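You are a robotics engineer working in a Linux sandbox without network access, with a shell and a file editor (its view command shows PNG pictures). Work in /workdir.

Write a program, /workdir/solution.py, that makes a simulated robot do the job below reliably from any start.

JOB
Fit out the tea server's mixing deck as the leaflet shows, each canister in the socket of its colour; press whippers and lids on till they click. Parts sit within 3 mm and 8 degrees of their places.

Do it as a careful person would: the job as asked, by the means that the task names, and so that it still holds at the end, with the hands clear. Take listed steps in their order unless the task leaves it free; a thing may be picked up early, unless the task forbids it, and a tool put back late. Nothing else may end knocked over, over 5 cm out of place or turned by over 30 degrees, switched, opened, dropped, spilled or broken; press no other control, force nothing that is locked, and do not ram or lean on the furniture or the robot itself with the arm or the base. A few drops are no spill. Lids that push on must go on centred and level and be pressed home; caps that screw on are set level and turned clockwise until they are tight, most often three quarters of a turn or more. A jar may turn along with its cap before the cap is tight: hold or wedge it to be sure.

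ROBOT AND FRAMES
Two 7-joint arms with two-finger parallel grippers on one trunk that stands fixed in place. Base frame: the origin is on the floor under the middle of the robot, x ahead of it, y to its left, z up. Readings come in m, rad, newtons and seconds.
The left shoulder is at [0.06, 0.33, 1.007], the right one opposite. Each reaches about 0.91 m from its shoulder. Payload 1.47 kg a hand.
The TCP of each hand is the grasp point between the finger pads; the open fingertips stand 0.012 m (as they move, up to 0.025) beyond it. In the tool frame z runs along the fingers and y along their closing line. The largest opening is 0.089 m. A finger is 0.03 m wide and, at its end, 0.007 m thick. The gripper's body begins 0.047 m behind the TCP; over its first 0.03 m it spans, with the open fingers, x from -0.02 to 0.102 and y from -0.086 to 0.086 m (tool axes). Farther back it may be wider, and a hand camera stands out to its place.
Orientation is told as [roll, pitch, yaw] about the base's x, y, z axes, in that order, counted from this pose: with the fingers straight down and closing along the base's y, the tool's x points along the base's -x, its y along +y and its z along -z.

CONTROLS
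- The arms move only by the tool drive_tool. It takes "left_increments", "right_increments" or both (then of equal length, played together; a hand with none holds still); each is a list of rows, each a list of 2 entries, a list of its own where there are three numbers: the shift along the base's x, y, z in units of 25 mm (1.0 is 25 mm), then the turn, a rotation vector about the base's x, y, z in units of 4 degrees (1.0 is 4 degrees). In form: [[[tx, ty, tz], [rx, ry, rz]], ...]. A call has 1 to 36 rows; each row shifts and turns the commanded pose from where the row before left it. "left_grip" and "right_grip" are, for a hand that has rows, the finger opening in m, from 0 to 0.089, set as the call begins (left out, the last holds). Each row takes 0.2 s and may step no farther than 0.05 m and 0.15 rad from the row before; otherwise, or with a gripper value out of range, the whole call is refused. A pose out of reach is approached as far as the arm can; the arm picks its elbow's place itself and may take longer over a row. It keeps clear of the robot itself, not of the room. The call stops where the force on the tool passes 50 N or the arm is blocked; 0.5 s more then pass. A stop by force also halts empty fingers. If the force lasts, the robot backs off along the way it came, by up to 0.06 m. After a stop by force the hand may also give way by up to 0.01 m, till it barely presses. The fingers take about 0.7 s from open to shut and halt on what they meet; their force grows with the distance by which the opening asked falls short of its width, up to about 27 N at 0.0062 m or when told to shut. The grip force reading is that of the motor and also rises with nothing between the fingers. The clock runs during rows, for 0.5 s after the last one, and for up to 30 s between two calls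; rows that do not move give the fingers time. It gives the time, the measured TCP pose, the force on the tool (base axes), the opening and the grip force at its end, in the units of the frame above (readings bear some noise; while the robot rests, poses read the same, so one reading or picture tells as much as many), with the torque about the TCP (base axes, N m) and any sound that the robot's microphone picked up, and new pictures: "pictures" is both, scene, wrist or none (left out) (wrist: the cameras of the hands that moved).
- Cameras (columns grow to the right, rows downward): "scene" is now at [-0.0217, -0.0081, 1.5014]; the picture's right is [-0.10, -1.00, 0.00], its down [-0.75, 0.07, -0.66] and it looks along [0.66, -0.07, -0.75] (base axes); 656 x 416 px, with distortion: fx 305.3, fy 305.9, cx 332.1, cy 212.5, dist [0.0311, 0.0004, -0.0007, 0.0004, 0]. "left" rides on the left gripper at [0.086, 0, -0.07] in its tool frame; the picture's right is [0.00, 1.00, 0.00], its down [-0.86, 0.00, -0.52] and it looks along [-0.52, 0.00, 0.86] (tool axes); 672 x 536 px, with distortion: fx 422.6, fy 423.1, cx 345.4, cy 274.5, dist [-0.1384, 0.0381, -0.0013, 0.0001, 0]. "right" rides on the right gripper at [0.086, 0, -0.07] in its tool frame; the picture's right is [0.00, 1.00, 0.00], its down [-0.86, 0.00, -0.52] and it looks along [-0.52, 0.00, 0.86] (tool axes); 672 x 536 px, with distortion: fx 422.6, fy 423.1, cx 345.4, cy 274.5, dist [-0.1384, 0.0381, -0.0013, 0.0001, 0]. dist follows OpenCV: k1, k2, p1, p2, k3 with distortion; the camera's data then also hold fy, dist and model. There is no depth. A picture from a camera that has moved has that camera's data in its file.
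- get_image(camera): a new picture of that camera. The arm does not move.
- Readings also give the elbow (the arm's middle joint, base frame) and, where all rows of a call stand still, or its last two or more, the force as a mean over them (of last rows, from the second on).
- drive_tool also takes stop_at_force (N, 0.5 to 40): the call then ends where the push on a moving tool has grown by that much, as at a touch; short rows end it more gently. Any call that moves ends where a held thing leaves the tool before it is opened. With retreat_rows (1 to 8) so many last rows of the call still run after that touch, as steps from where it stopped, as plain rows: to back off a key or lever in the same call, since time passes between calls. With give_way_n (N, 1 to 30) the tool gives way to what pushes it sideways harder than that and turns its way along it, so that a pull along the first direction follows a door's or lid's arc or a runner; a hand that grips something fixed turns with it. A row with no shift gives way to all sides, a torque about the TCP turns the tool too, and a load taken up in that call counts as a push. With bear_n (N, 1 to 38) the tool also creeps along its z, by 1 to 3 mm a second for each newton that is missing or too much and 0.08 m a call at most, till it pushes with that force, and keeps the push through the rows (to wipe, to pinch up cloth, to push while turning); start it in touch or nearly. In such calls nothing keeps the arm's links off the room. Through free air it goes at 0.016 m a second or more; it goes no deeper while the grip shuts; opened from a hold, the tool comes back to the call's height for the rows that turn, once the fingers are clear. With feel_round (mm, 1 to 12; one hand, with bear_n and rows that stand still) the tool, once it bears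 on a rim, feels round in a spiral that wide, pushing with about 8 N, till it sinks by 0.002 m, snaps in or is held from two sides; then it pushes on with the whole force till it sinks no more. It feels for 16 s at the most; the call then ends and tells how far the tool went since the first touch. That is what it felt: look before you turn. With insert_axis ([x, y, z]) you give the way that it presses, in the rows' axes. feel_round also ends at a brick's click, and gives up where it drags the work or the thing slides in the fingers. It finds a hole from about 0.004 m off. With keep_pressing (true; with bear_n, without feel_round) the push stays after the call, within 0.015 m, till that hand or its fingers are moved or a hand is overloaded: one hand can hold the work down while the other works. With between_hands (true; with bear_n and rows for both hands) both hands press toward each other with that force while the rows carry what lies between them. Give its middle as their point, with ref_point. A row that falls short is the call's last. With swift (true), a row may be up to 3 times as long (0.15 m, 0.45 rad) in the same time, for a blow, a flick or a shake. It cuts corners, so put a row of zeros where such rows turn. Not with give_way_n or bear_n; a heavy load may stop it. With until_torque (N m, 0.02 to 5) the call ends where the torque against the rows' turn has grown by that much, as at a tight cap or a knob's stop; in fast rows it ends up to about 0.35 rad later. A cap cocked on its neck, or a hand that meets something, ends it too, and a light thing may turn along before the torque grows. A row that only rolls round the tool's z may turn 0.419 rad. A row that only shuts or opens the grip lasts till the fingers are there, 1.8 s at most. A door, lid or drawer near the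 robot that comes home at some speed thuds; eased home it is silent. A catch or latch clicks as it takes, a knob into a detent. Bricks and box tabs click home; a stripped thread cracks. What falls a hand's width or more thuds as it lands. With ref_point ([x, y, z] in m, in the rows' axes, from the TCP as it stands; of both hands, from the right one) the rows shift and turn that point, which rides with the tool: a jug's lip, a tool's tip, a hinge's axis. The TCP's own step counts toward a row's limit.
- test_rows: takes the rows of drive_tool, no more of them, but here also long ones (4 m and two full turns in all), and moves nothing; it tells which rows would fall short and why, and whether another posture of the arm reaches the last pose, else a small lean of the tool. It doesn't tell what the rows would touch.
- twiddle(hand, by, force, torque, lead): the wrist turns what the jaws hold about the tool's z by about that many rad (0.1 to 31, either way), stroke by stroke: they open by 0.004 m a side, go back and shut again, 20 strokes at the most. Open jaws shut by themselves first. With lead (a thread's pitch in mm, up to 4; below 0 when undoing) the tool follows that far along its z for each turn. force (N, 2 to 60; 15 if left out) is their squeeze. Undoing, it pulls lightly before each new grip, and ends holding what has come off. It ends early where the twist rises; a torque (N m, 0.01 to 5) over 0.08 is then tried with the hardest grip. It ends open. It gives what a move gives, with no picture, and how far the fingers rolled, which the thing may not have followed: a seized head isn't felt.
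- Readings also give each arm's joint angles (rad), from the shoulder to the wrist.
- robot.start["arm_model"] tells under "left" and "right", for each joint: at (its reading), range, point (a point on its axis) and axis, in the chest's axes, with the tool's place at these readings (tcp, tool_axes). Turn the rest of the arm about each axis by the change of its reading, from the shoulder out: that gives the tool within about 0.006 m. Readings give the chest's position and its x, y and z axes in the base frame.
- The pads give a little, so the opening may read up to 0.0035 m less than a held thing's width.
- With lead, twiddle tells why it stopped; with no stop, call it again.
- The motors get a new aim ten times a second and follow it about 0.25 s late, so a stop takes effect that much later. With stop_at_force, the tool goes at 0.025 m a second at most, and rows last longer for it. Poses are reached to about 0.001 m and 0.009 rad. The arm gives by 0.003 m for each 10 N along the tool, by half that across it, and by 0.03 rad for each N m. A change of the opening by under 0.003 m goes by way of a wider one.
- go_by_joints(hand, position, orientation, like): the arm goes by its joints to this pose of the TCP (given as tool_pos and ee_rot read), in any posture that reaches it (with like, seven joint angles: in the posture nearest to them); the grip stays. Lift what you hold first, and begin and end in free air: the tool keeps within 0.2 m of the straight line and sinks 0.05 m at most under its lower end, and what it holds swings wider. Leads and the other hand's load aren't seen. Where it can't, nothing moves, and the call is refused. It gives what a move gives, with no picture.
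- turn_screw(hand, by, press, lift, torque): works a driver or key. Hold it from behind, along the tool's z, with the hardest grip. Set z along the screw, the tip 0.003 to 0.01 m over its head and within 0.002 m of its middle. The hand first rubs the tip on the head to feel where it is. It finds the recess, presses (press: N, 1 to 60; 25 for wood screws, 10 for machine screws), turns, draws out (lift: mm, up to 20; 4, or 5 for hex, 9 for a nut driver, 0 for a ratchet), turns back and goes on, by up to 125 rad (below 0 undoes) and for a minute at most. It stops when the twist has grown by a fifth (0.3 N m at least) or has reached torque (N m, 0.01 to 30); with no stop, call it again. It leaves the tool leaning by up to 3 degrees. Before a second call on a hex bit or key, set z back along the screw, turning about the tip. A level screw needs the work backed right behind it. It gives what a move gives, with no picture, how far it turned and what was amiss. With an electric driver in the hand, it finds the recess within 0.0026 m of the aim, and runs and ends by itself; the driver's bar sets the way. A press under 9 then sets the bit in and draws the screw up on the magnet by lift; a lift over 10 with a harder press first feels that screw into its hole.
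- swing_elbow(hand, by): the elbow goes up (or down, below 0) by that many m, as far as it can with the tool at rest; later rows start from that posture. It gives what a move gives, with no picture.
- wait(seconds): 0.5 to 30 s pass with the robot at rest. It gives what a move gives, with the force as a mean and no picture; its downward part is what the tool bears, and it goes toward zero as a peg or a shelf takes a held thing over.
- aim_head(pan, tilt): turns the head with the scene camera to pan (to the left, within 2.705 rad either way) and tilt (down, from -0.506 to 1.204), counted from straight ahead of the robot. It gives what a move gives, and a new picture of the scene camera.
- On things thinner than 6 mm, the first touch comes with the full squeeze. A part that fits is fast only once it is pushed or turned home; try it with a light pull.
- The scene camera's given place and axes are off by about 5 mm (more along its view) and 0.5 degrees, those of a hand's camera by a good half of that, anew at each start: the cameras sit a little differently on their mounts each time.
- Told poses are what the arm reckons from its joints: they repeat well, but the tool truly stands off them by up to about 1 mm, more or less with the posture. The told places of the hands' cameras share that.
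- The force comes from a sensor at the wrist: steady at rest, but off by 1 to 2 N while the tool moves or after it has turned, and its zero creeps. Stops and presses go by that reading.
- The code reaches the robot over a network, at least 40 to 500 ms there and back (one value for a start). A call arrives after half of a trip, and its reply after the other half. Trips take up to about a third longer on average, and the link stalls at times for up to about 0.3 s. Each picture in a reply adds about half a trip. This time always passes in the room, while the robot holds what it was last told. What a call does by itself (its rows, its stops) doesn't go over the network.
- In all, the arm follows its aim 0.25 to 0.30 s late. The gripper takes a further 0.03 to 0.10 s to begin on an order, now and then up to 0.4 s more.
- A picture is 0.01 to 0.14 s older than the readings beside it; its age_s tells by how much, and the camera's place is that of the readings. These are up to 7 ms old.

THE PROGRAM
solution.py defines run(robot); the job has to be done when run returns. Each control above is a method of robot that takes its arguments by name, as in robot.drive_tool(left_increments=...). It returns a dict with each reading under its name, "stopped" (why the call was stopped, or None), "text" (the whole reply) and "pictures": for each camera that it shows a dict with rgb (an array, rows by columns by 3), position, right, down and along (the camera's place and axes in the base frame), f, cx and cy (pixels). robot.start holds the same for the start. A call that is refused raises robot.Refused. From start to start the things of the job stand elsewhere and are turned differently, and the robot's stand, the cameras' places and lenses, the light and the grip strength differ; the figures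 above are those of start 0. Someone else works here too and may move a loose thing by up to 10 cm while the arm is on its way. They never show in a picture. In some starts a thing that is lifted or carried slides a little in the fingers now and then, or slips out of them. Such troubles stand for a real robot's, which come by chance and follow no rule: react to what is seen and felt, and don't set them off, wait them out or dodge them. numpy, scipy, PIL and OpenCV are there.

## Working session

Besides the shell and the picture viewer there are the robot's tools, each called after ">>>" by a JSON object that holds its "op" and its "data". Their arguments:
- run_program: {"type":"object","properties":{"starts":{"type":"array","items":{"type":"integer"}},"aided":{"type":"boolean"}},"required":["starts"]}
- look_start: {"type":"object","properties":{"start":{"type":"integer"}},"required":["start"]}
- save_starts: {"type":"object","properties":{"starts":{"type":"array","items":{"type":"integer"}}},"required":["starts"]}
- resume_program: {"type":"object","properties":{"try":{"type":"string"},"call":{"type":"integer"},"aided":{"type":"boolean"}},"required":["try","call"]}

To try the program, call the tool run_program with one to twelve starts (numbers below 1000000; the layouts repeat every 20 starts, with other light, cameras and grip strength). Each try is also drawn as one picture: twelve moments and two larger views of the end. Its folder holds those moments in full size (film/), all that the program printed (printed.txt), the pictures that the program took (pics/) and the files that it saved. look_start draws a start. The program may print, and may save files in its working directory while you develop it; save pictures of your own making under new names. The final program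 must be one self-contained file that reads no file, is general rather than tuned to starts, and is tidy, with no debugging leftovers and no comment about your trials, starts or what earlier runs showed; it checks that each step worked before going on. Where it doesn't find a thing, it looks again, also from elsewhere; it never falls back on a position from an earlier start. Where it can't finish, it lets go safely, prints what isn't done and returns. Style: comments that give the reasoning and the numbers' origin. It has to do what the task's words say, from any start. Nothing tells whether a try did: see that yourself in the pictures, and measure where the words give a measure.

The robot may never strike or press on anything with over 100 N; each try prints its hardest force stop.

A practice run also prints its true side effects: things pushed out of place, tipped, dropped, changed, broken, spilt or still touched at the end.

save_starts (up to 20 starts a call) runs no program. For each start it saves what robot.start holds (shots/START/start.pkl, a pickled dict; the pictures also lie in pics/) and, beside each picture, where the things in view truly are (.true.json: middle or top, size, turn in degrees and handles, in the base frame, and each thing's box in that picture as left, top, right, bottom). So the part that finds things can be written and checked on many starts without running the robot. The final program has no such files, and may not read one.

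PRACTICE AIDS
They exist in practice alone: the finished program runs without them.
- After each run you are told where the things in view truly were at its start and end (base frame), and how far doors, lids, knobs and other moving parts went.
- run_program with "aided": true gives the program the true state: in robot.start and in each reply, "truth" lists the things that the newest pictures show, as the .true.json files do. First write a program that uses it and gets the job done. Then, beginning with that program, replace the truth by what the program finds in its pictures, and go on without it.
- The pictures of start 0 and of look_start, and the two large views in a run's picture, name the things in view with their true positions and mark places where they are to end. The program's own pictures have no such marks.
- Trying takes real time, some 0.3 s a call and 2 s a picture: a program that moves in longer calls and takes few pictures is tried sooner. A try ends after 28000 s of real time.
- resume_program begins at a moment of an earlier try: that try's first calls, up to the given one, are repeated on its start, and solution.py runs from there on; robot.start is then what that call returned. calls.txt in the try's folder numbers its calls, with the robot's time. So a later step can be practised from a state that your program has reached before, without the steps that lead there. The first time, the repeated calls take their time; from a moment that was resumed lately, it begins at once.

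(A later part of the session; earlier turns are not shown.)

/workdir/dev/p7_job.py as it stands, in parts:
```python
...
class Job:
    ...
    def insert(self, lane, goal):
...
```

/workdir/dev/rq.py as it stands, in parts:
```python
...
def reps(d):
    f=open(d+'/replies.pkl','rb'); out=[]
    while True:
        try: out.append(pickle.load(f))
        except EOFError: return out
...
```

```bash
cd /workdir && tail -5 runs/015_start39/printed.txt; tail -8 runs/015_start39/log.txt; tail -5 runs/015_start39/calls.txt; cat dev/rq.py; grep -h unfolded runs/01[345]_*/log.txt | head -30; tail -12 runs/015_start34/log.txt
```

```text
Trouble: the bowl slipped out of the right hand
Trouble: the whipper slipped out of the right hand
Trouble: the funnel slipped out of the right hand
Stopped: it found no way there; nothing moved
Not done (counted from the left): funnel 2, funnel 3, canister 3, canister 2, canister 1, lid 3, lid 2, lid 1
204  457 check 0.98 0.86 [0.3 0.7 -0.3 -1.1 -0.9 0.0]
204  457 == funnel 1 right 0.80 76.00 <661 -325 781 h0 t10> <651 -71 829 h0 t10>
206  460 resight 1.00 0.89 [-0.6 -0.7 -0.4 -0.0]
208  463 resight 0.97 0.89 [0.1 0.3 -0.3 -0.0]
209  465 grip 54.00 [0.0 -0.1 0.0]
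209  465 STAGED funnel 10 15 False
213  472 TROUBLE the funnel slipped out of the right hand
216  473 find funnel 0.31 [644.3 -242.5 761.9] 0.87 0.88 0.80 <643.3 -244.2 748.5 y-0.0 l0.1>
219 480.2 s drive_tool
220 480.3 s get_image
221 483.2 s drive_tool
222 484.0 s drive_tool
223 484.8 s drive_tool
import pickle,sys,numpy as np
def reps(d):
    f=open(d+'/replies.pkl','rb'); out=[]
    while True:
        try: out.append(pickle.load(f))
        except EOFError: return out
if __name__=='__main__':
  run,st,*cs=map(int,sys.argv[1:]); R=reps(f'/workdir/runs/{run:03d}_start{st}')
  for c in cs:
    n,kw,r=R[c]
    if n=='get_image': continue
    s='left' if 'left_increments' in kw or kw.get('hand')=='left' or kw.get('camera')=='left' else 'right'
    rows=np.array(kw.get(s+'_increments',[[[0]*3]*2]))
    print(c,n,s,len(rows),'sum',(rows[:,0].sum(0)*25).round(),(rows[:,1].sum(0)*4).round(),'->',r[s+'_tool_pos'],np.round(np.degrees(r[s+'_ee_rot'])),r[s+'_joint angles'],r[s+'_wrist_force'],(r['stopped'] or '')[:60], [l for l in r['text'].splitlines() if 'short' in l or 'reach' in l][:1])
 70  160 unfolded [0.269, -0.241, -0.241, 2.105, -0.061, 1.271, 0.052]
197  445 unfolded [0.269, -0.241, -0.241, 2.103, -0.059, 1.272, 0.056]
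 65  133 unfolded [0.267, -0.239, -0.241, 2.103, -0.059, 1.271, 0.052]
 77  154 unfolded [0.272, -0.241, -0.244, 2.105, -0.063, 1.269, 0.058]
146  285 unfolded [0.279, -0.236, -0.251, 2.098, -0.059, 1.274, 0.052]
276  551 unfolded [0.262, -0.243, -0.237, 2.105, -0.056, 1.271, 0.051]
 65  127 unfolded [0.262, -0.239, -0.236, 2.105, -0.059, 1.269, 0.051]
105  259 unfolded [0.269, -0.239, -0.243, 2.103, -0.059, 1.269, 0.047]
123  294 unfolded [0.271, -0.239, -0.243, 2.103, -0.059, 1.271, 0.052]
247  537 unfolded [0.264, -0.234, -0.236, 2.098, -0.058, 1.276, 0.054]
 63  147 unfolded [0.272, -0.241, -0.246, 2.105, -0.061, 1.271, 0.051]
219  521 unfolded [0.276, -0.237, -0.246, 2.1, -0.063, 1.274, 0.058]
331  794 unfolded [0.262, -0.239, -0.236, 2.101, -0.056, 1.274, 0.049]
 85  209 unfolded [0.274, -0.237, -0.246, 2.103, -0.059, 1.272, 0.052]
107  282 unfolded [0.276, -0.244, -0.25, 2.107, -0.061, 1.267, 0.051]
115  243 unfolded [0.265, -0.241, -0.237, 2.105, -0.056, 1.271, 0.051]
183  398 unfolded [0.276, -0.244, -0.25, 2.108, -0.061, 1.267, 0.054]
390  977 unfolded [0.264, -0.239, -0.236, 2.103, -0.059, 1.272, 0.054]
394  985 unfolded [0.267, -0.243, -0.237, 2.108, -0.065, 1.265, 0.051]
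569 1514 unfolded [0.272, -0.241, -0.244, 2.105, -0.061, 1.269, 0.052]
 66  171 unfolded [0.279, -0.237, -0.251, 2.1, -0.061, 1.274, 0.051]
 80  228 unfolded [0.271, -0.241, -0.241, 2.105, -0.065, 1.271, 0.058]
212  530 unfolded [0.276, -0.237, -0.25, 2.1, -0.059, 1.276, 0.051]
264  637 unfolded [0.257, -0.239, -0.229, 2.103, -0.058, 1.272, 0.047]
368  906 unfolded [0.271, -0.243, -0.243, 2.105, -0.059, 1.271, 0.054]
386  948 unfolded [0.262, -0.237, -0.236, 2.1, -0.056, 1.274, 0.052]
318  721 unfolded [0.274, -0.241, -0.246, 2.103, -0.063, 1.272, 0.054]
458 1100 unfolded [0.271, -0.236, -0.243, 2.1, -0.061, 1.274, 0.052]
508 1267 unfolded [0.258, -0.239, -0.23, 2.103, -0.061, 1.271, 0.054]
553 1410 unfolded [0.222, -0.234, -0.202, 2.101, -0.044, 1.272, 0.038]
348  927 TROUBLE there is no way to take hold of the canister
351  944 TROUBLE there is no way to take hold of the canister
354  960 TROUBLE there is no way to take hold of the canister
357  976 TROUBLE there is no way to take hold of the canister
360  995 unfolded [0.3, -0.374, -0.59, 2.162, -0.215, 1.297, -0.202]
362  999 TROUBLE there is no way to take hold of the canister
365 1013 TROUBLE there is no way to take hold of the canister
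368 1028 TROUBLE there is no way to take hold of the canister
371 1042 TROUBLE there is no way to take hold of the canister
374 1058 TROUBLE there is no way to take hold of the canister
377 1075 TROUBLE there is no way to take hold of the canister
380 1090 TROUBLE there is no way to take hold of the canister
```

```bash
cd /workdir && python3 dev/rq.py 15 39 211 212 213 214 215 217 219 221 222 223; python3 - <<'E'
import sys; sys.path.insert(0,'/workdir/dev')
from rq import reps
R=reps('/workdir/runs/015_start39')
print(R[0][2]['arm_model'])
for n,kw,r in R[-3:]: print(n, {k:(v if 'incr' not in k else len(v)) for k,v in kw.items()}, r['left_joint angles'], r['right_joint angles'], r['left_tool_pos'], r['right_tool_pos'])
E
```

```text
211 drive_tool right 4 sum [-2. 46.  1.] [-0. -0.  0.] -> [0.6537, -0.1408, 0.8572] [   0.   10. -180.] [0.607, 0.538, -0.33, 1.716, 0.159, 0.754, 0.223] [-0.1, 0.0, -0.1]  []
212 drive_tool right 2 sum [ 0.  0. 30.] [0. 0. 0.] -> [0.6535, -0.1411, 0.8868] [   0.   10. -180.] [0.611, 0.496, -0.339, 1.689, 0.14, 0.82, 0.232] [-0.3, 0.1, -0.6]  []
213 drive_tool right 1 sum [0 0 0] [0 0 0] -> [0.6537, -0.1409, 0.8872] [   0.   10. -180.] [0.611, 0.496, -0.339, 1.688, 0.14, 0.82, 0.234] [-0.1, -0.1, 0.0]  []
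214 drive_tool right 1 sum [0. 0. 3.] [0. 0. 0.] -> [0.6544, -0.141, 0.8897] [   0.   10. -180.] [0.611, 0.494, -0.339, 1.682, 0.14, 0.827, 0.234] [-0.1, 0.0, -0.3]  []
215 drive_tool right 3 sum [-45.  -0.  90.] [  0. -17.  -0.] -> [0.6087, -0.1411, 0.9792] [   0.   27. -180.] [0.808, 0.101, -0.45, 2.063, -0.229, 0.56, 0.532] [-0.3, 0.4, -0.8]  []
217 drive_tool right 4 sum [ -85. -103.  -75.] [  0. -18.  -0.] -> [0.5231, -0.2439, 0.9048] [ -0.  45. 180.] [0.585, -0.106, -0.513, 2.491, -2.033, 0.096, 2.053] [-0.3, 0.4, -0.4]  []
219 drive_tool right 17 sum [120.  -0.   0.] [-24.  35.  70.] -> [0.6439, -0.2439, 0.9047] [   0.    0. -110.] [2.566, -0.668, -2.187, 1.588, -0.579, 1.189, -0.723] [-0.2, 0.5, 0.1]  []
221 drive_tool right 11 sum [-223. -234.  125.] [  0.   0. -70.] -> [0.4212, -0.4785, 1.0301] [  0.   0. 180.] [1.887, 0.426, -2.416, 2.159, 0.29, 1.314, -0.648] [0.2, 0.4, 0.1]  []
222 drive_tool right 1 sum [0. 0. 0.] [0. 0. 0.] -> [0.4209, -0.4777, 1.0303] [   0.    0. -180.] [1.887, 0.426, -2.414, 2.159, 0.288, 1.316, -0.646] [-0.1, -0.1, 0.2]  []
223 drive_tool right 1 sum [-0. -0. -0.] [0. 0. 0.] -> [0.4211, -0.4787, 1.0304] [   0.    0. -180.] [1.885, 0.424, -2.414, 2.157, 0.286, 1.314, -0.648] [0.2, 0.0, 0.3]  []
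{'left': {'at': [1.47411, -0.58224, -1.08333, 2.14728, -0.52517, 1.32837, -2.53527], 'range': [[-3.05433, 3.05433], [-2.02458, 2.05949], [-3.05433, 3.05433], [-0.05236, 3.15905], [-3.05433, 3.05433], [-1.65806, 3.10669], [-3.05433, 3.05433]], 'point': [[0.06, 0.33, 0.0], [0.06, 0.33, 0.0], [0.0444, 0.4904, 0.2447], [0.0926, 0.4744, 0.2583], [0.4012, 0.3077, 0.2414], [0.4012, 0.3077, 0.2414], [0.4638, 0.2644, 0.1445]], 'axis': [[0.0, 0.0, -1.0], [0.9953, 0.0966, 0.0], [0.0531, -0.5473, -0.8353], [0.3948, 0.7798, -0.4858], [-0.798, 0.5532, 0.2394], [0.57, 0.8217, 0.0012], [-0.0013, -0.0005, 1.0]], 'slides': [False, False, False, False, False, False, False], 'tcp': [0.4639, 0.2645, -0.0053], 'tool_axes': [[-1.0, 0.0001, -0.0013], [0.0001, 1.0, 0.0005], [0.0013, 0.0005, -1.0]]}, 'right': {'at': [0.73077, -0.12846, -0.2255, 2.08654, -0.03334, 1.17705, -2.62777], 'range': [[-3.05433, 3.05433], [-2.02458, 2.05949], [-3.05433, 3.05433], [-0.05236, 3.15905], [-3.05433, 3.05433], [-1.65806, 3.10669], [-3.05433, 3.05433]], 'point': [[0.06, -0.33, 0.0], [0.06, -0.33, 0.0], [0.0321, -0.355, 0.2906], [0.0777, -0.3299, 0.2971], [0.3795, -0.1603, 0.2385], [0.3795, -0.1603, 0.2385], [0.4459, -0.1226, 0.1417]], 'axis': [[0.0, 0.0, 1.0], [-0.6674, 0.7447, 0.0], [-0.0954, -0.0855, 0.9918], [-0.4854, 0.8739, 0.0286], [0.8031, 0.4585, -0.3804], [-0.4966, 0.868, -0.0021], [0.004, -0.0001, -1.0]], 'slides': [False, False, False, False, False, False, False], 'tcp': [0.4465, -0.1226, -0.0081], 'tool_axes': [[-1.0, -0.0058, -0.004], [-0.0058, 1.0, -0.0002], [0.004, -0.0001, -1.0]]}}
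drive_tool {'right_increments': 11} [0.211, -0.356, -0.518, 2.164, -0.175, 1.288, -0.23] [1.887, 0.426, -2.416, 2.159, 0.29, 1.314, -0.648] [0.4209, 0.4779, 1.0308] [0.4212, -0.4785, 1.0301]
drive_tool {'right_increments': 1} [0.211, -0.356, -0.518, 2.164, -0.175, 1.288, -0.23] [1.887, 0.426, -2.414, 2.159, 0.288, 1.316, -0.646] [0.4208, 0.478, 1.0308] [0.4209, -0.4777, 1.0303]
drive_tool {'right_increments': 1} [0.211, -0.356, -0.518, 2.164, -0.175, 1.288, -0.23] [1.885, 0.424, -2.414, 2.157, 0.286, 1.314, -0.648] [0.4208, 0.478, 1.0308] [0.4211, -0.4787, 1.0304]
```

```bash
cd /workdir && mkdir -p dev/old/c5 && cp dev/p*.py dev/old/c5/ && cp solution.py dev/old/c5/solution_debug.py && cat > solution.py <<'E'
import numpy as np
def run(robot):
    like=[0.3, -0.2, -0.2, 2.1, 0, 1.2, 0.2]
    def tr(name,**kw):
        try:
            r=getattr(robot,name)(**kw); print(name,kw.get('position'),r['right_joint angles'],r['right_tool_pos'],r['time_s']); return r
        except robot.Refused as e: print(name,kw.get('position'),'REFUSED',e)
    r=tr('go_by_joints',hand='right',position=[0.42,-0.4785,1.03],orientation=[0,0,np.pi],like=like)
    if r: return
    tr('drive_tool',right_increments=[[[0.8,-0.3,0],[0,0,0]]]*4)
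    r=tr('go_by_joints',hand='right',position=[0.50,-0.5085,1.03],orientation=[0,0,np.pi],like=like)
    if r: return
    r=tr('go_by_joints',hand='right',position=[0.42,-0.4785,1.03],orientation=[0,0,np.pi],like=like)
E
```

```text
(no output)
```

>>> {"op": "resume_program", "data": {"try": "015_start39", "call": 221}}

```text
start 39: the program ran to its end; ended at 488 s after 3 calls; force stops 0; side effects: none; picture: runs/016_start39/film.png
truly, at the start (base frame, m): mixing deck middle [0.691, -0.072, 0.77], turned -90.0 degrees; mixing bowl middle [0.57, -0.244, 0.767], turned -90.0 degrees; blue funnel middle [0.663, -0.244, 0.76], turned -90.0 degrees; green canister middle [0.59, 0.178, 0.791], turned -90.0 degrees; mixing bowl middle [0.57, -0.326, 0.767], turned -90.0 degrees; blue funnel middle [0.663, -0.326, 0.76], turned -90.0 degrees; brown canister middle [0.59, 0.26, 0.791], turned -90.0 degrees; mixing bowl middle [0.57, -0.408, 0.767], turned -90.0 degrees; blue funnel middle [0.663, -0.408, 0.76], turned -90.0 degrees; red canister middle [0.59, 0.096, 0.791], turned -90.0 degrees; yellow whipper middle [0.734, -0.244, 0.769], turned -90.0 degrees; canister lid middle [0.726, 0.096, 0.758], turned -90.0 degrees; yellow whipper middle [0.734, -0.326, 0.769], turned -90.0 degrees; canister lid middle [0.726, 0.178, 0.758], turned -90.0 degrees; yellow whipper middle [0.734, -0.408, 0.769], turned -90.0 degrees; canister lid middle [0.726, 0.26, 0.758], turned -90.0 degrees
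truly, at the end (base frame, m): mixing deck middle [0.691, -0.072, 0.77], turned -90.0 degrees; mixing bowl middle [0.645, 0.007, 0.787], turned -90.0 degrees; blue funnel middle [0.655, 0.007, 0.808], turned -91.0 degrees; green canister middle [0.59, 0.178, 0.791], turned -90.0 degrees; mixing bowl middle [0.645, -0.071, 0.787], turned -91.0 degrees; blue funnel middle [0.643, -0.246, 0.76], turned 64.0 degrees; brown canister middle [0.59, 0.26, 0.791], turned -90.0 degrees; mixing bowl middle [0.646, -0.15, 0.787], turned -90.0 degrees; blue funnel middle [0.663, -0.408, 0.76], turned -90.0 degrees; red canister middle [0.59, 0.096, 0.791], turned -90.0 degrees; yellow whipper middle [0.654, 0.006, 0.795], turned -90.0 degrees; canister lid middle [0.726, 0.096, 0.758], turned -90.0 degrees; yellow whipper middle [0.654, -0.072, 0.795], turned -90.0 degrees; canister lid middle [0.726, 0.178, 0.758], turned -90.0 degrees; yellow whipper middle [0.654, -0.15, 0.795], turned -90.0 degrees; canister lid middle [0.726, 0.26, 0.758], turned -90.0 degrees
go_by_joints [0.42, -0.4785, 1.03] REFUSED it found no way there; nothing moved
drive_tool None [1.766, 0.021, -2.159, 1.873, 0.019, 1.276, -0.4] [0.5016, -0.5084, 1.0304] 484.7
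go_by_joints [0.5, -0.5085, 1.03] [2.697, 0.012, -3.081, 1.873, -0.002, 1.283, -0.386] [0.5001, -0.5081, 1.0299] 487.7
```

```bash
cd /workdir && python3 - <<'E'
import sys,glob; sys.path.insert(0,'/workdir/dev')
from rq import reps
for d in sorted(glob.glob('runs/01[345]_*')):
    R=reps(d)
    for i,(n,kw,r) in enumerate(R):
        if n=='go_by_joints' and i>2:
            s=kw['hand']; print(d[5:],i,s,R[i-1][2].get(s+'_joint angles'),'->',r[s+'_joint angles'][:3],round(r['time_s']-R[i-1][2]['time_s'],1))
R=reps('runs/015_start39')
print(R[1][2]['text'])
E
```

```text
013_start22 70 right [0.602, -0.278, -0.532, 2.105, -0.145, 1.279, 0.124] -> [0.269, -0.241, -0.241] 1.6
013_start22 197 left [-2.068, 0.412, 2.225, 2.087, -0.332, 1.326, 0.286] -> [0.269, -0.241, -0.241] 4.2
013_start24 65 right [1.077, -0.421, -0.913, 2.093, -0.339, 1.326, 0.291] -> [0.267, -0.239, -0.241] 1.9
013_start25 77 right [1.07, -0.422, -0.904, 2.096, -0.339, 1.325, 0.293] -> [0.272, -0.241, -0.244] 1.9
014_start26 146 right [1.347, -0.618, -1.063, 2.073, -0.536, 1.419, 0.457] -> [0.279, -0.236, -0.251] 2.1
014_start26 276 left [-1.848, 0.572, 2.108, 2.082, -0.492, 1.398, 0.431] -> [0.262, -0.243, -0.237] 3.5
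014_start27 65 right [1.091, -0.421, -0.922, 2.089, -0.34, 1.332, 0.298] -> [0.262, -0.239, -0.236] 1.7
014_start27 105 right [2.098, 0.403, -2.253, 2.096, 0.319, 1.318, -0.276] -> [0.269, -0.239, -0.243] 3.1
014_start27 123 right [1.97, 0.468, -2.168, 2.084, 0.393, 1.353, -0.333] -> [0.271, -0.239, -0.243] 3.1
014_start27 247 right [-1.854, 0.546, 2.101, 2.073, -0.475, 1.391, 0.414] -> [0.264, -0.234, -0.236] 3.4
014_start28 63 right [1.953, 0.485, -2.157, 2.087, 0.408, 1.353, -0.351] -> [0.272, -0.241, -0.246] 3.3
014_start28 219 right [1.215, -0.503, -0.998, 2.087, -0.428, 1.363, 0.367] -> [0.276, -0.237, -0.246] 2.2
014_start28 331 left [-1.77, 0.635, 2.072, 2.07, -0.555, 1.435, 0.482] -> [0.262, -0.239, -0.236] 3.9
014_start29 85 right [1.121, -0.445, -0.942, 2.091, -0.367, 1.335, 0.321] -> [0.274, -0.237, -0.246] 2.0
014_start29 107 right [1.925, 0.508, -2.143, 2.087, 0.429, 1.363, -0.368] -> [0.276, -0.244, -0.25] 3.4
014_start30 115 right [1.318, -0.581, -1.051, 2.073, -0.506, 1.405, 0.435] -> [0.265, -0.241, -0.237] 2.3
014_start30 183 right [1.859, 0.552, -2.108, 2.079, 0.48, 1.388, -0.414] -> [0.276, -0.244, -0.25] 3.4
014_start30 390 right [-1.958, 0.483, 2.161, 2.086, -0.405, 1.351, 0.342] -> [0.264, -0.239, -0.236] 3.9
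014_start30 394 right [0.864, -0.339, -0.75, 2.103, -0.236, 1.292, 0.206] -> [0.267, -0.243, -0.237] 1.8
014_start30 569 left [1.3, -0.581, -1.042, 2.082, -0.501, 1.395, 0.435] -> [0.272, -0.241, -0.244] 2.4
014_start31 66 right [2.121, 0.389, -2.269, 2.091, 0.304, 1.319, -0.262] -> [0.279, -0.237, -0.251] 3.2
014_start31 80 right [1.285, -0.562, -1.035, 2.08, -0.482, 1.389, 0.417] -> [0.271, -0.241, -0.241] 2.1
014_start31 212 right [1.908, 0.52, -2.133, 2.084, 0.443, 1.368, -0.384] -> [0.276, -0.237, -0.25] 3.0
014_start31 264 right [-1.831, 0.574, 2.093, 2.073, -0.501, 1.401, 0.431] -> [0.257, -0.239, -0.229] 3.8
014_start31 368 right [2.196, 0.353, -2.323, 2.091, 0.267, 1.306, -0.234] -> [0.271, -0.243, -0.243] 3.5
014_start31 386 right [1.11, -0.44, -0.932, 2.091, -0.356, 1.337, 0.311] -> [0.262, -0.237, -0.236] 1.9
014_start32 318 left [-0.883, -0.335, 0.77, 2.094, 0.241, 1.297, -0.209] -> [0.274, -0.241, -0.246] 2.3
014_start32 458 right [-1.114, -0.436, 0.935, 2.091, 0.363, 1.335, -0.312] -> [0.271, -0.236, -0.243] 2.7
014_start32 508 right [-1.079, -0.426, 0.909, 2.094, 0.346, 1.323, -0.3] -> [0.258, -0.239, -0.23] 2.6
014_start32 553 right [0.051, -0.23, -0.047, 2.101, -0.005, 1.272, 0.007] -> [0.222, -0.234, -0.202] 1.3
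014_start32 599 left [0.553, -0.269, -0.492, 2.107, -0.133, 1.272, 0.113] -> [0.318, -0.244, -0.284] 2.1
014_start33 72 right [2.005, 0.449, -2.192, 2.089, 0.375, 1.339, -0.326] -> [0.269, -0.243, -0.241] 3.4
014_start33 146 right [2.445, 0.297, -2.529, 2.105, 0.18, 1.279, -0.152] -> [0.269, -0.237, -0.243] 3.8
014_start33 333 left [-1.859, 0.548, 2.105, 2.077, -0.475, 1.389, 0.405] -> [0.257, -0.239, -0.229] 3.8
014_start33 379 right [-1.845, 0.562, 2.101, 2.077, -0.487, 1.398, 0.424] -> [0.274, -0.237, -0.248] 3.8
014_start33 395 right [0.744, -0.305, -0.653, 2.105, -0.192, 1.285, 0.169] -> [0.276, -0.237, -0.248] 1.7
015_start34 61 right [1.166, -0.983, -1.033, 2.098, -0.798, 1.655, 0.321] -> [0.309, -0.37, -0.6] 2.6
015_start34 87 right [0.773, -0.588, -0.925, 2.149, -0.469, 1.389, 0.033] -> [0.3, -0.374, -0.593] 1.4
015_start34 302 right [-2.204, 0.724, 2.143, 2.136, -0.595, 1.464, 0.141] -> [0.302, -0.377, -0.592] 4.2
015_start34 324 right [0.817, -0.611, -0.948, 2.14, -0.494, 1.408, 0.051] -> [0.307, -0.372, -0.599] 1.5
015_start34 360 right [1.253, -1.086, -1.023, 2.077, -0.873, 1.752, 0.394] -> [0.3, -0.374, -0.59] 2.0
015_start35 76 right [0.777, -0.578, -0.93, 2.14, -0.459, 1.391, 0.021] -> [0.3, -0.374, -0.592] 1.3
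015_start35 98 right [0.792, -0.59, -0.939, 2.14, -0.469, 1.398, 0.024] -> [0.309, -0.375, -0.597] 1.4
015_start35 134 right [1.042, -0.822, -1.031, 2.115, -0.679, 1.545, 0.211] -> [0.304, -0.374, -0.592] 1.6
015_start35 164 right [0.581, 0.658, -1.553, 1.644, -2.482, -1.51, 2.124] -> [0.312, -0.372, -0.6] 5.1
015_start35 176 right [1.977, 0.396, -2.485, 2.162, 0.248, 1.306, -0.609] -> [0.305, -0.374, -0.595] 2.9
015_start35 184 right [0.799, -0.59, -0.942, 2.143, -0.475, 1.395, 0.035] -> [0.304, -0.374, -0.593] 1.4
015_start35 268 right [1.871, 0.429, -2.407, 2.157, 0.293, 1.321, -0.663] -> [0.302, -0.37, -0.595] 2.9
015_start35 324 right [1.112, -0.916, -1.033, 2.108, -0.747, 1.606, 0.281] -> [0.307, -0.372, -0.597] 1.9
015_start35 340 left [-0.871, -0.332, 0.414, 2.164, 0.141, 1.285, -0.52] -> [0.298, -0.379, -0.588] 2.2
015_start35 426 left [2.007, 0.384, -2.508, 2.159, 0.232, 1.306, -0.599] -> [0.304, -0.374, -0.59] 3.0
015_start35 434 left [-2.227, 0.695, 2.147, 2.135, -0.571, 1.45, 0.122] -> [0.297, -0.374, -0.588] 4.5
015_start36 75 right [1.862, 0.436, -2.4, 2.159, 0.3, 1.323, -0.665] -> [0.309, -0.375, -0.599] 3.6
015_start36 101 right [1.78, 0.468, -2.339, 2.154, 0.34, 1.337, -0.7] -> [0.307, -0.372, -0.595] 3.2
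015_start36 208 right [0.288, -0.372, -0.579, 2.162, -0.208, 1.3, -0.201] -> [0.286, -0.37, -0.578] 1.3
015_start36 218 right [1.023, -0.812, -1.025, 2.119, -0.663, 1.532, 0.201] -> [0.3, -0.375, -0.592] 2.0
015_start36 336 left [0.195, -0.353, -0.504, 2.164, -0.168, 1.293, -0.236] -> [0.295, -0.37, -0.588] 1.2
015_start37 119 right [1.033, -0.815, -1.026, 2.119, -0.672, 1.538, 0.211] -> [0.297, -0.368, -0.59] 1.7
015_start37 144 right [0.862, -0.641, -0.974, 2.135, -0.522, 1.424, 0.079] -> [0.298, -0.368, -0.59] 1.5
015_start37 154 right [1.019, -0.817, -1.018, 2.124, -0.667, 1.529, 0.211] -> [0.291, -0.37, -0.586] 1.7
015_start37 210 right [0.583, 0.682, -1.58, 1.649, -2.457, -1.524, 2.098] -> [0.286, -0.374, -0.578] 4.0
015_start37 326 left [2.073, 0.36, -2.564, 2.161, 0.206, 1.295, -0.576] -> [0.304, -0.375, -0.595] 3.0
015_start38 76 right [0.864, -0.646, -0.972, 2.136, -0.527, 1.428, 0.084] -> [0.309, -0.372, -0.599] 1.6
015_start38 112 right [2.218, 0.342, -2.686, 2.166, 0.162, 1.292, -0.538] -> [0.307, -0.377, -0.595] 3.4
015_start38 142 right [0.792, -0.599, -0.935, 2.143, -0.475, 1.401, 0.035] -> [0.304, -0.375, -0.595] 1.5
015_start38 341 left [-1.178, -0.391, 0.665, 2.155, 0.251, 1.311, -0.618] -> [0.305, -0.374, -0.595] 2.6
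015_start38 371 left [-1.407, -0.483, 0.836, 2.15, 0.365, 1.347, -0.717] -> [0.298, -0.375, -0.588] 3.0
015_start39 76 right [1.888, 0.421, -2.416, 2.154, 0.283, 1.321, -0.646] -> [0.309, -0.374, -0.599] 3.1
015_start39 110 right [0.597, 0.67, -1.583, 1.656, -2.464, -1.513, 2.093] -> [0.304, -0.375, -0.592] 4.3
015_start39 155 right [2.159, 0.351, -2.632, 2.162, 0.178, 1.292, -0.55] -> [0.305, -0.368, -0.597] 3.2
015_start39 165 right [1.03, -0.819, -1.023, 2.122, -0.679, 1.538, 0.215] -> [0.298, -0.374, -0.59] 1.6
015_start47 52 right [1.799, 0.457, -2.351, 2.155, 0.33, 1.33, -0.686] -> [0.304, -0.374, -0.595] 3.1
015_start47 80 right [1.033, -0.817, -1.026, 2.119, -0.672, 1.532, 0.213] -> [0.305, -0.372, -0.595] 1.9
015_start47 210 right [-2.553, -0.618, 1.621, 1.646, -2.517, -1.484, 2.154] -> [0.304, -0.375, -0.592] 5.2
015_start49 61 right [1.079, -0.873, -1.031, 2.115, -0.717, 1.573, 0.255] -> [0.305, -0.37, -0.599] 1.8
015_start49 86 right [1.04, -0.834, -1.023, 2.121, -0.682, 1.545, 0.22] -> [0.305, -0.372, -0.593] 1.6
015_start49 102 right [1.148, -0.965, -1.031, 2.103, -0.784, 1.642, 0.316] -> [0.305, -0.374, -0.595] 1.8
015_start49 122 right [1.161, -0.979, -1.03, 2.1, -0.792, 1.655, 0.326] -> [0.305, -0.374, -0.597] 1.8
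015_start49 128 right [1.815, 0.454, -2.365, 2.159, 0.328, 1.326, -0.681] -> [0.311, -0.379, -0.6] 2.9
015_start49 146 right [-2.143, 0.771, 2.121, 2.119, -0.635, 1.51, 0.182] -> [0.312, -0.375, -0.602] 4.0
015_start49 152 right [1.761, 0.475, -2.325, 2.152, 0.349, 1.34, -0.709] -> [0.309, -0.374, -0.6] 2.8
time_s: 3.4
left_tool_pos: [0.4201, 0.479, 1.0296]
left_ee_rot: [0.0, 0.0, -3.14]
left_wrist_force: [-2.3, 0.5, 1.5]
left_ft_torque: [-0.16, -0.46, 0.0]
left_finger_gap: 0.0888
left_grip_force: 0.0
left_joint angles: [0.312, -0.375, -0.604, 2.162, -0.216, 1.299, -0.197]
left_elbow: [0.0049, 0.3791, 1.2961]
right_tool_pos: [0.4465, -0.1226, 0.9988]
right_ee_rot: [0.0, -0.003, 0.005]
right_wrist_force: [-0.1, -0.2, 0.1]
right_ft_torque: [0.02, -0.02, 0.0]
right_finger_gap: 0.0888
right_grip_force: 0.0
right_joint angles: [0.731, -0.129, -0.225, 2.087, -0.033, 1.176, -2.628]
right_elbow: [0.0778, -0.3299, 1.3041]
chest position: [-0.0001, -0.0001, 1.007]
chest axes: [[1.0, 0.0, 0.0], [0.0, 1.0, 0.0], [0.0, 0.0, 1.0]]
head pan, tilt: [-0.119, 0.855]
```

```bash
cd /workdir && cat > solution.py <<'E'
import numpy as np
def run(robot):
    like=[0.3, -0.37, -0.6, 2.16, -0.2, 1.3, -0.2]
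    def tr(name,**kw):
        try:
            r=getattr(robot,name)(**kw); print(name,kw.get('position'),r['right_joint angles'],r['right_tool_pos'],r['time_s']); return r
        except robot.Refused as e: print(name,kw.get('position'),'REFUSED',e)
    old=[0.3, -0.2, -0.2, 2.1, 0, 1.2, 0.2]
    bad=[1.887, 0.426, -2.416, 2.159, 0.29, 1.314, -0.648]
    for k in range(2): tr('go_by_joints',hand='right',position=[0.42,-0.4785,1.03],orientation=[0,0,np.pi],like=old)
    for z in (0.99,0.96,1.03,1.03,0.99,1.03):
        r=tr('go_by_joints',hand='right',position=[0.42,-0.4785,z],orientation=[0,0,np.pi],like=old)
        if r: tr('go_by_joints',hand='right',position=[0.42,-0.4785,1.03],orientation=[0,0,np.pi],like=bad)
E
```

```text
(no output)
```

>>> {"op": "resume_program", "data": {"try": "015_start39", "call": 221}}

```text
start 39: the program ran to its end; ended at 519 s after 14 calls; force stops 0; side effects: none; picture: runs/017_start39/film.png
truly, at the start (base frame, m): mixing deck middle [0.691, -0.072, 0.77], turned -90.0 degrees; mixing bowl middle [0.57, -0.244, 0.767], turned -90.0 degrees; blue funnel middle [0.663, -0.244, 0.76], turned -90.0 degrees; green canister middle [0.59, 0.178, 0.791], turned -90.0 degrees; mixing bowl middle [0.57, -0.326, 0.767], turned -90.0 degrees; blue funnel middle [0.663, -0.326, 0.76], turned -90.0 degrees; brown canister middle [0.59, 0.26, 0.791], turned -90.0 degrees; mixing bowl middle [0.57, -0.408, 0.767], turned -90.0 degrees; blue funnel middle [0.663, -0.408, 0.76], turned -90.0 degrees; red canister middle [0.59, 0.096, 0.791], turned -90.0 degrees; yellow whipper middle [0.734, -0.244, 0.769], turned -90.0 degrees; canister lid middle [0.726, 0.096, 0.758], turned -90.0 degrees; yellow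 whipper middle [0.734, -0.326, 0.769], turned -90.0 degrees; canister lid middle [0.726, 0.178, 0.758], turned -90.0 degrees; yellow whipper middle [0.734, -0.408, 0.769], turned -90.0 degrees; canister lid middle [0.726, 0.26, 0.758], turned -90.0 degrees
truly, at the end (base frame, m): mixing deck middle [0.691, -0.072, 0.77], turned -90.0 degrees; mixing bowl middle [0.645, 0.007, 0.787], turned -90.0 degrees; blue funnel middle [0.655, 0.007, 0.808], turned -91.0 degrees; green canister middle [0.59, 0.178, 0.791], turned -90.0 degrees; mixing bowl middle [0.645, -0.071, 0.787], turned -91.0 degrees; blue funnel middle [0.643, -0.246, 0.76], turned 64.0 degrees; brown canister middle [0.59, 0.26, 0.791], turned -90.0 degrees; mixing bowl middle [0.646, -0.15, 0.787], turned -90.0 degrees; blue funnel middle [0.663, -0.408, 0.76], turned -90.0 degrees; red canister middle [0.59, 0.096, 0.791], turned -90.0 degrees; yellow whipper middle [0.654, 0.006, 0.795], turned -90.0 degrees; canister lid middle [0.726, 0.096, 0.758], turned -90.0 degrees; yellow whipper middle [0.654, -0.072, 0.795], turned -90.0 degrees; canister lid middle [0.726, 0.178, 0.758], turned -90.0 degrees; yellow whipper middle [0.654, -0.15, 0.795], turned -90.0 degrees; canister lid middle [0.726, 0.26, 0.758], turned -90.0 degrees
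go_by_joints [0.42, -0.4785, 1.03] [0.305, -0.374, -0.595, 2.161, -0.215, 1.302, -0.195] [0.4198, -0.4786, 1.0304] 486.1
go_by_joints [0.42, -0.4785, 1.03] [0.307, -0.374, -0.595, 2.161, -0.215, 1.302, -0.195] [0.42, -0.4782, 1.0305] 486.8
go_by_joints [0.42, -0.4785, 0.99] [0.298, -0.353, -0.616, 2.258, -0.216, 1.185, -0.202] [0.4199, -0.4786, 0.9905] 487.7
go_by_joints [0.42, -0.4785, 1.03] [1.799, 0.459, -2.354, 2.157, 0.333, 1.332, -0.695] [0.4201, -0.4788, 1.0301] 490.6
go_by_joints [0.42, -0.4785, 0.96] [0.291, -0.328, -0.628, 2.33, -0.215, 1.087, -0.209] [0.4197, -0.4779, 0.9605] 493.2
go_by_joints [0.42, -0.4785, 1.03] [1.801, 0.456, -2.353, 2.154, 0.326, 1.333, -0.686] [0.4203, -0.4788, 1.0304] 495.9
go_by_joints [0.42, -0.4785, 1.03] [0.305, -0.377, -0.595, 2.162, -0.218, 1.3, -0.199] [0.4197, -0.4786, 1.0302] 498.7
go_by_joints [0.42, -0.4785, 1.03] [1.796, 0.459, -2.349, 2.152, 0.33, 1.335, -0.686] [0.4202, -0.4782, 1.0305] 501.6
go_by_joints [0.42, -0.4785, 1.03] [0.309, -0.375, -0.597, 2.162, -0.216, 1.3, -0.195] [0.42, -0.478, 1.03] 504.5
go_by_joints [0.42, -0.4785, 1.03] [1.805, 0.461, -2.358, 2.159, 0.333, 1.33, -0.693] [0.4196, -0.4782, 1.0301] 507.4
go_by_joints [0.42, -0.4785, 0.99] [0.258, -0.347, -0.581, 2.262, -0.202, 1.176, -0.22] [0.4201, -0.4791, 0.9905] 510.2
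go_by_joints [0.42, -0.4785, 1.03] [1.799, 0.457, -2.351, 2.155, 0.328, 1.333, -0.686] [0.4201, -0.4785, 1.0302] 512.9
go_by_joints [0.42, -0.4785, 1.03] [0.305, -0.372, -0.597, 2.159, -0.209, 1.302, -0.199] [0.4202, -0.4786, 1.0307] 515.8
go_by_joints [0.42, -0.4785, 1.03] [1.799, 0.461, -2.354, 2.157, 0.335, 1.333, -0.693] [0.4196, -0.4784, 1.0304] 518.8
```

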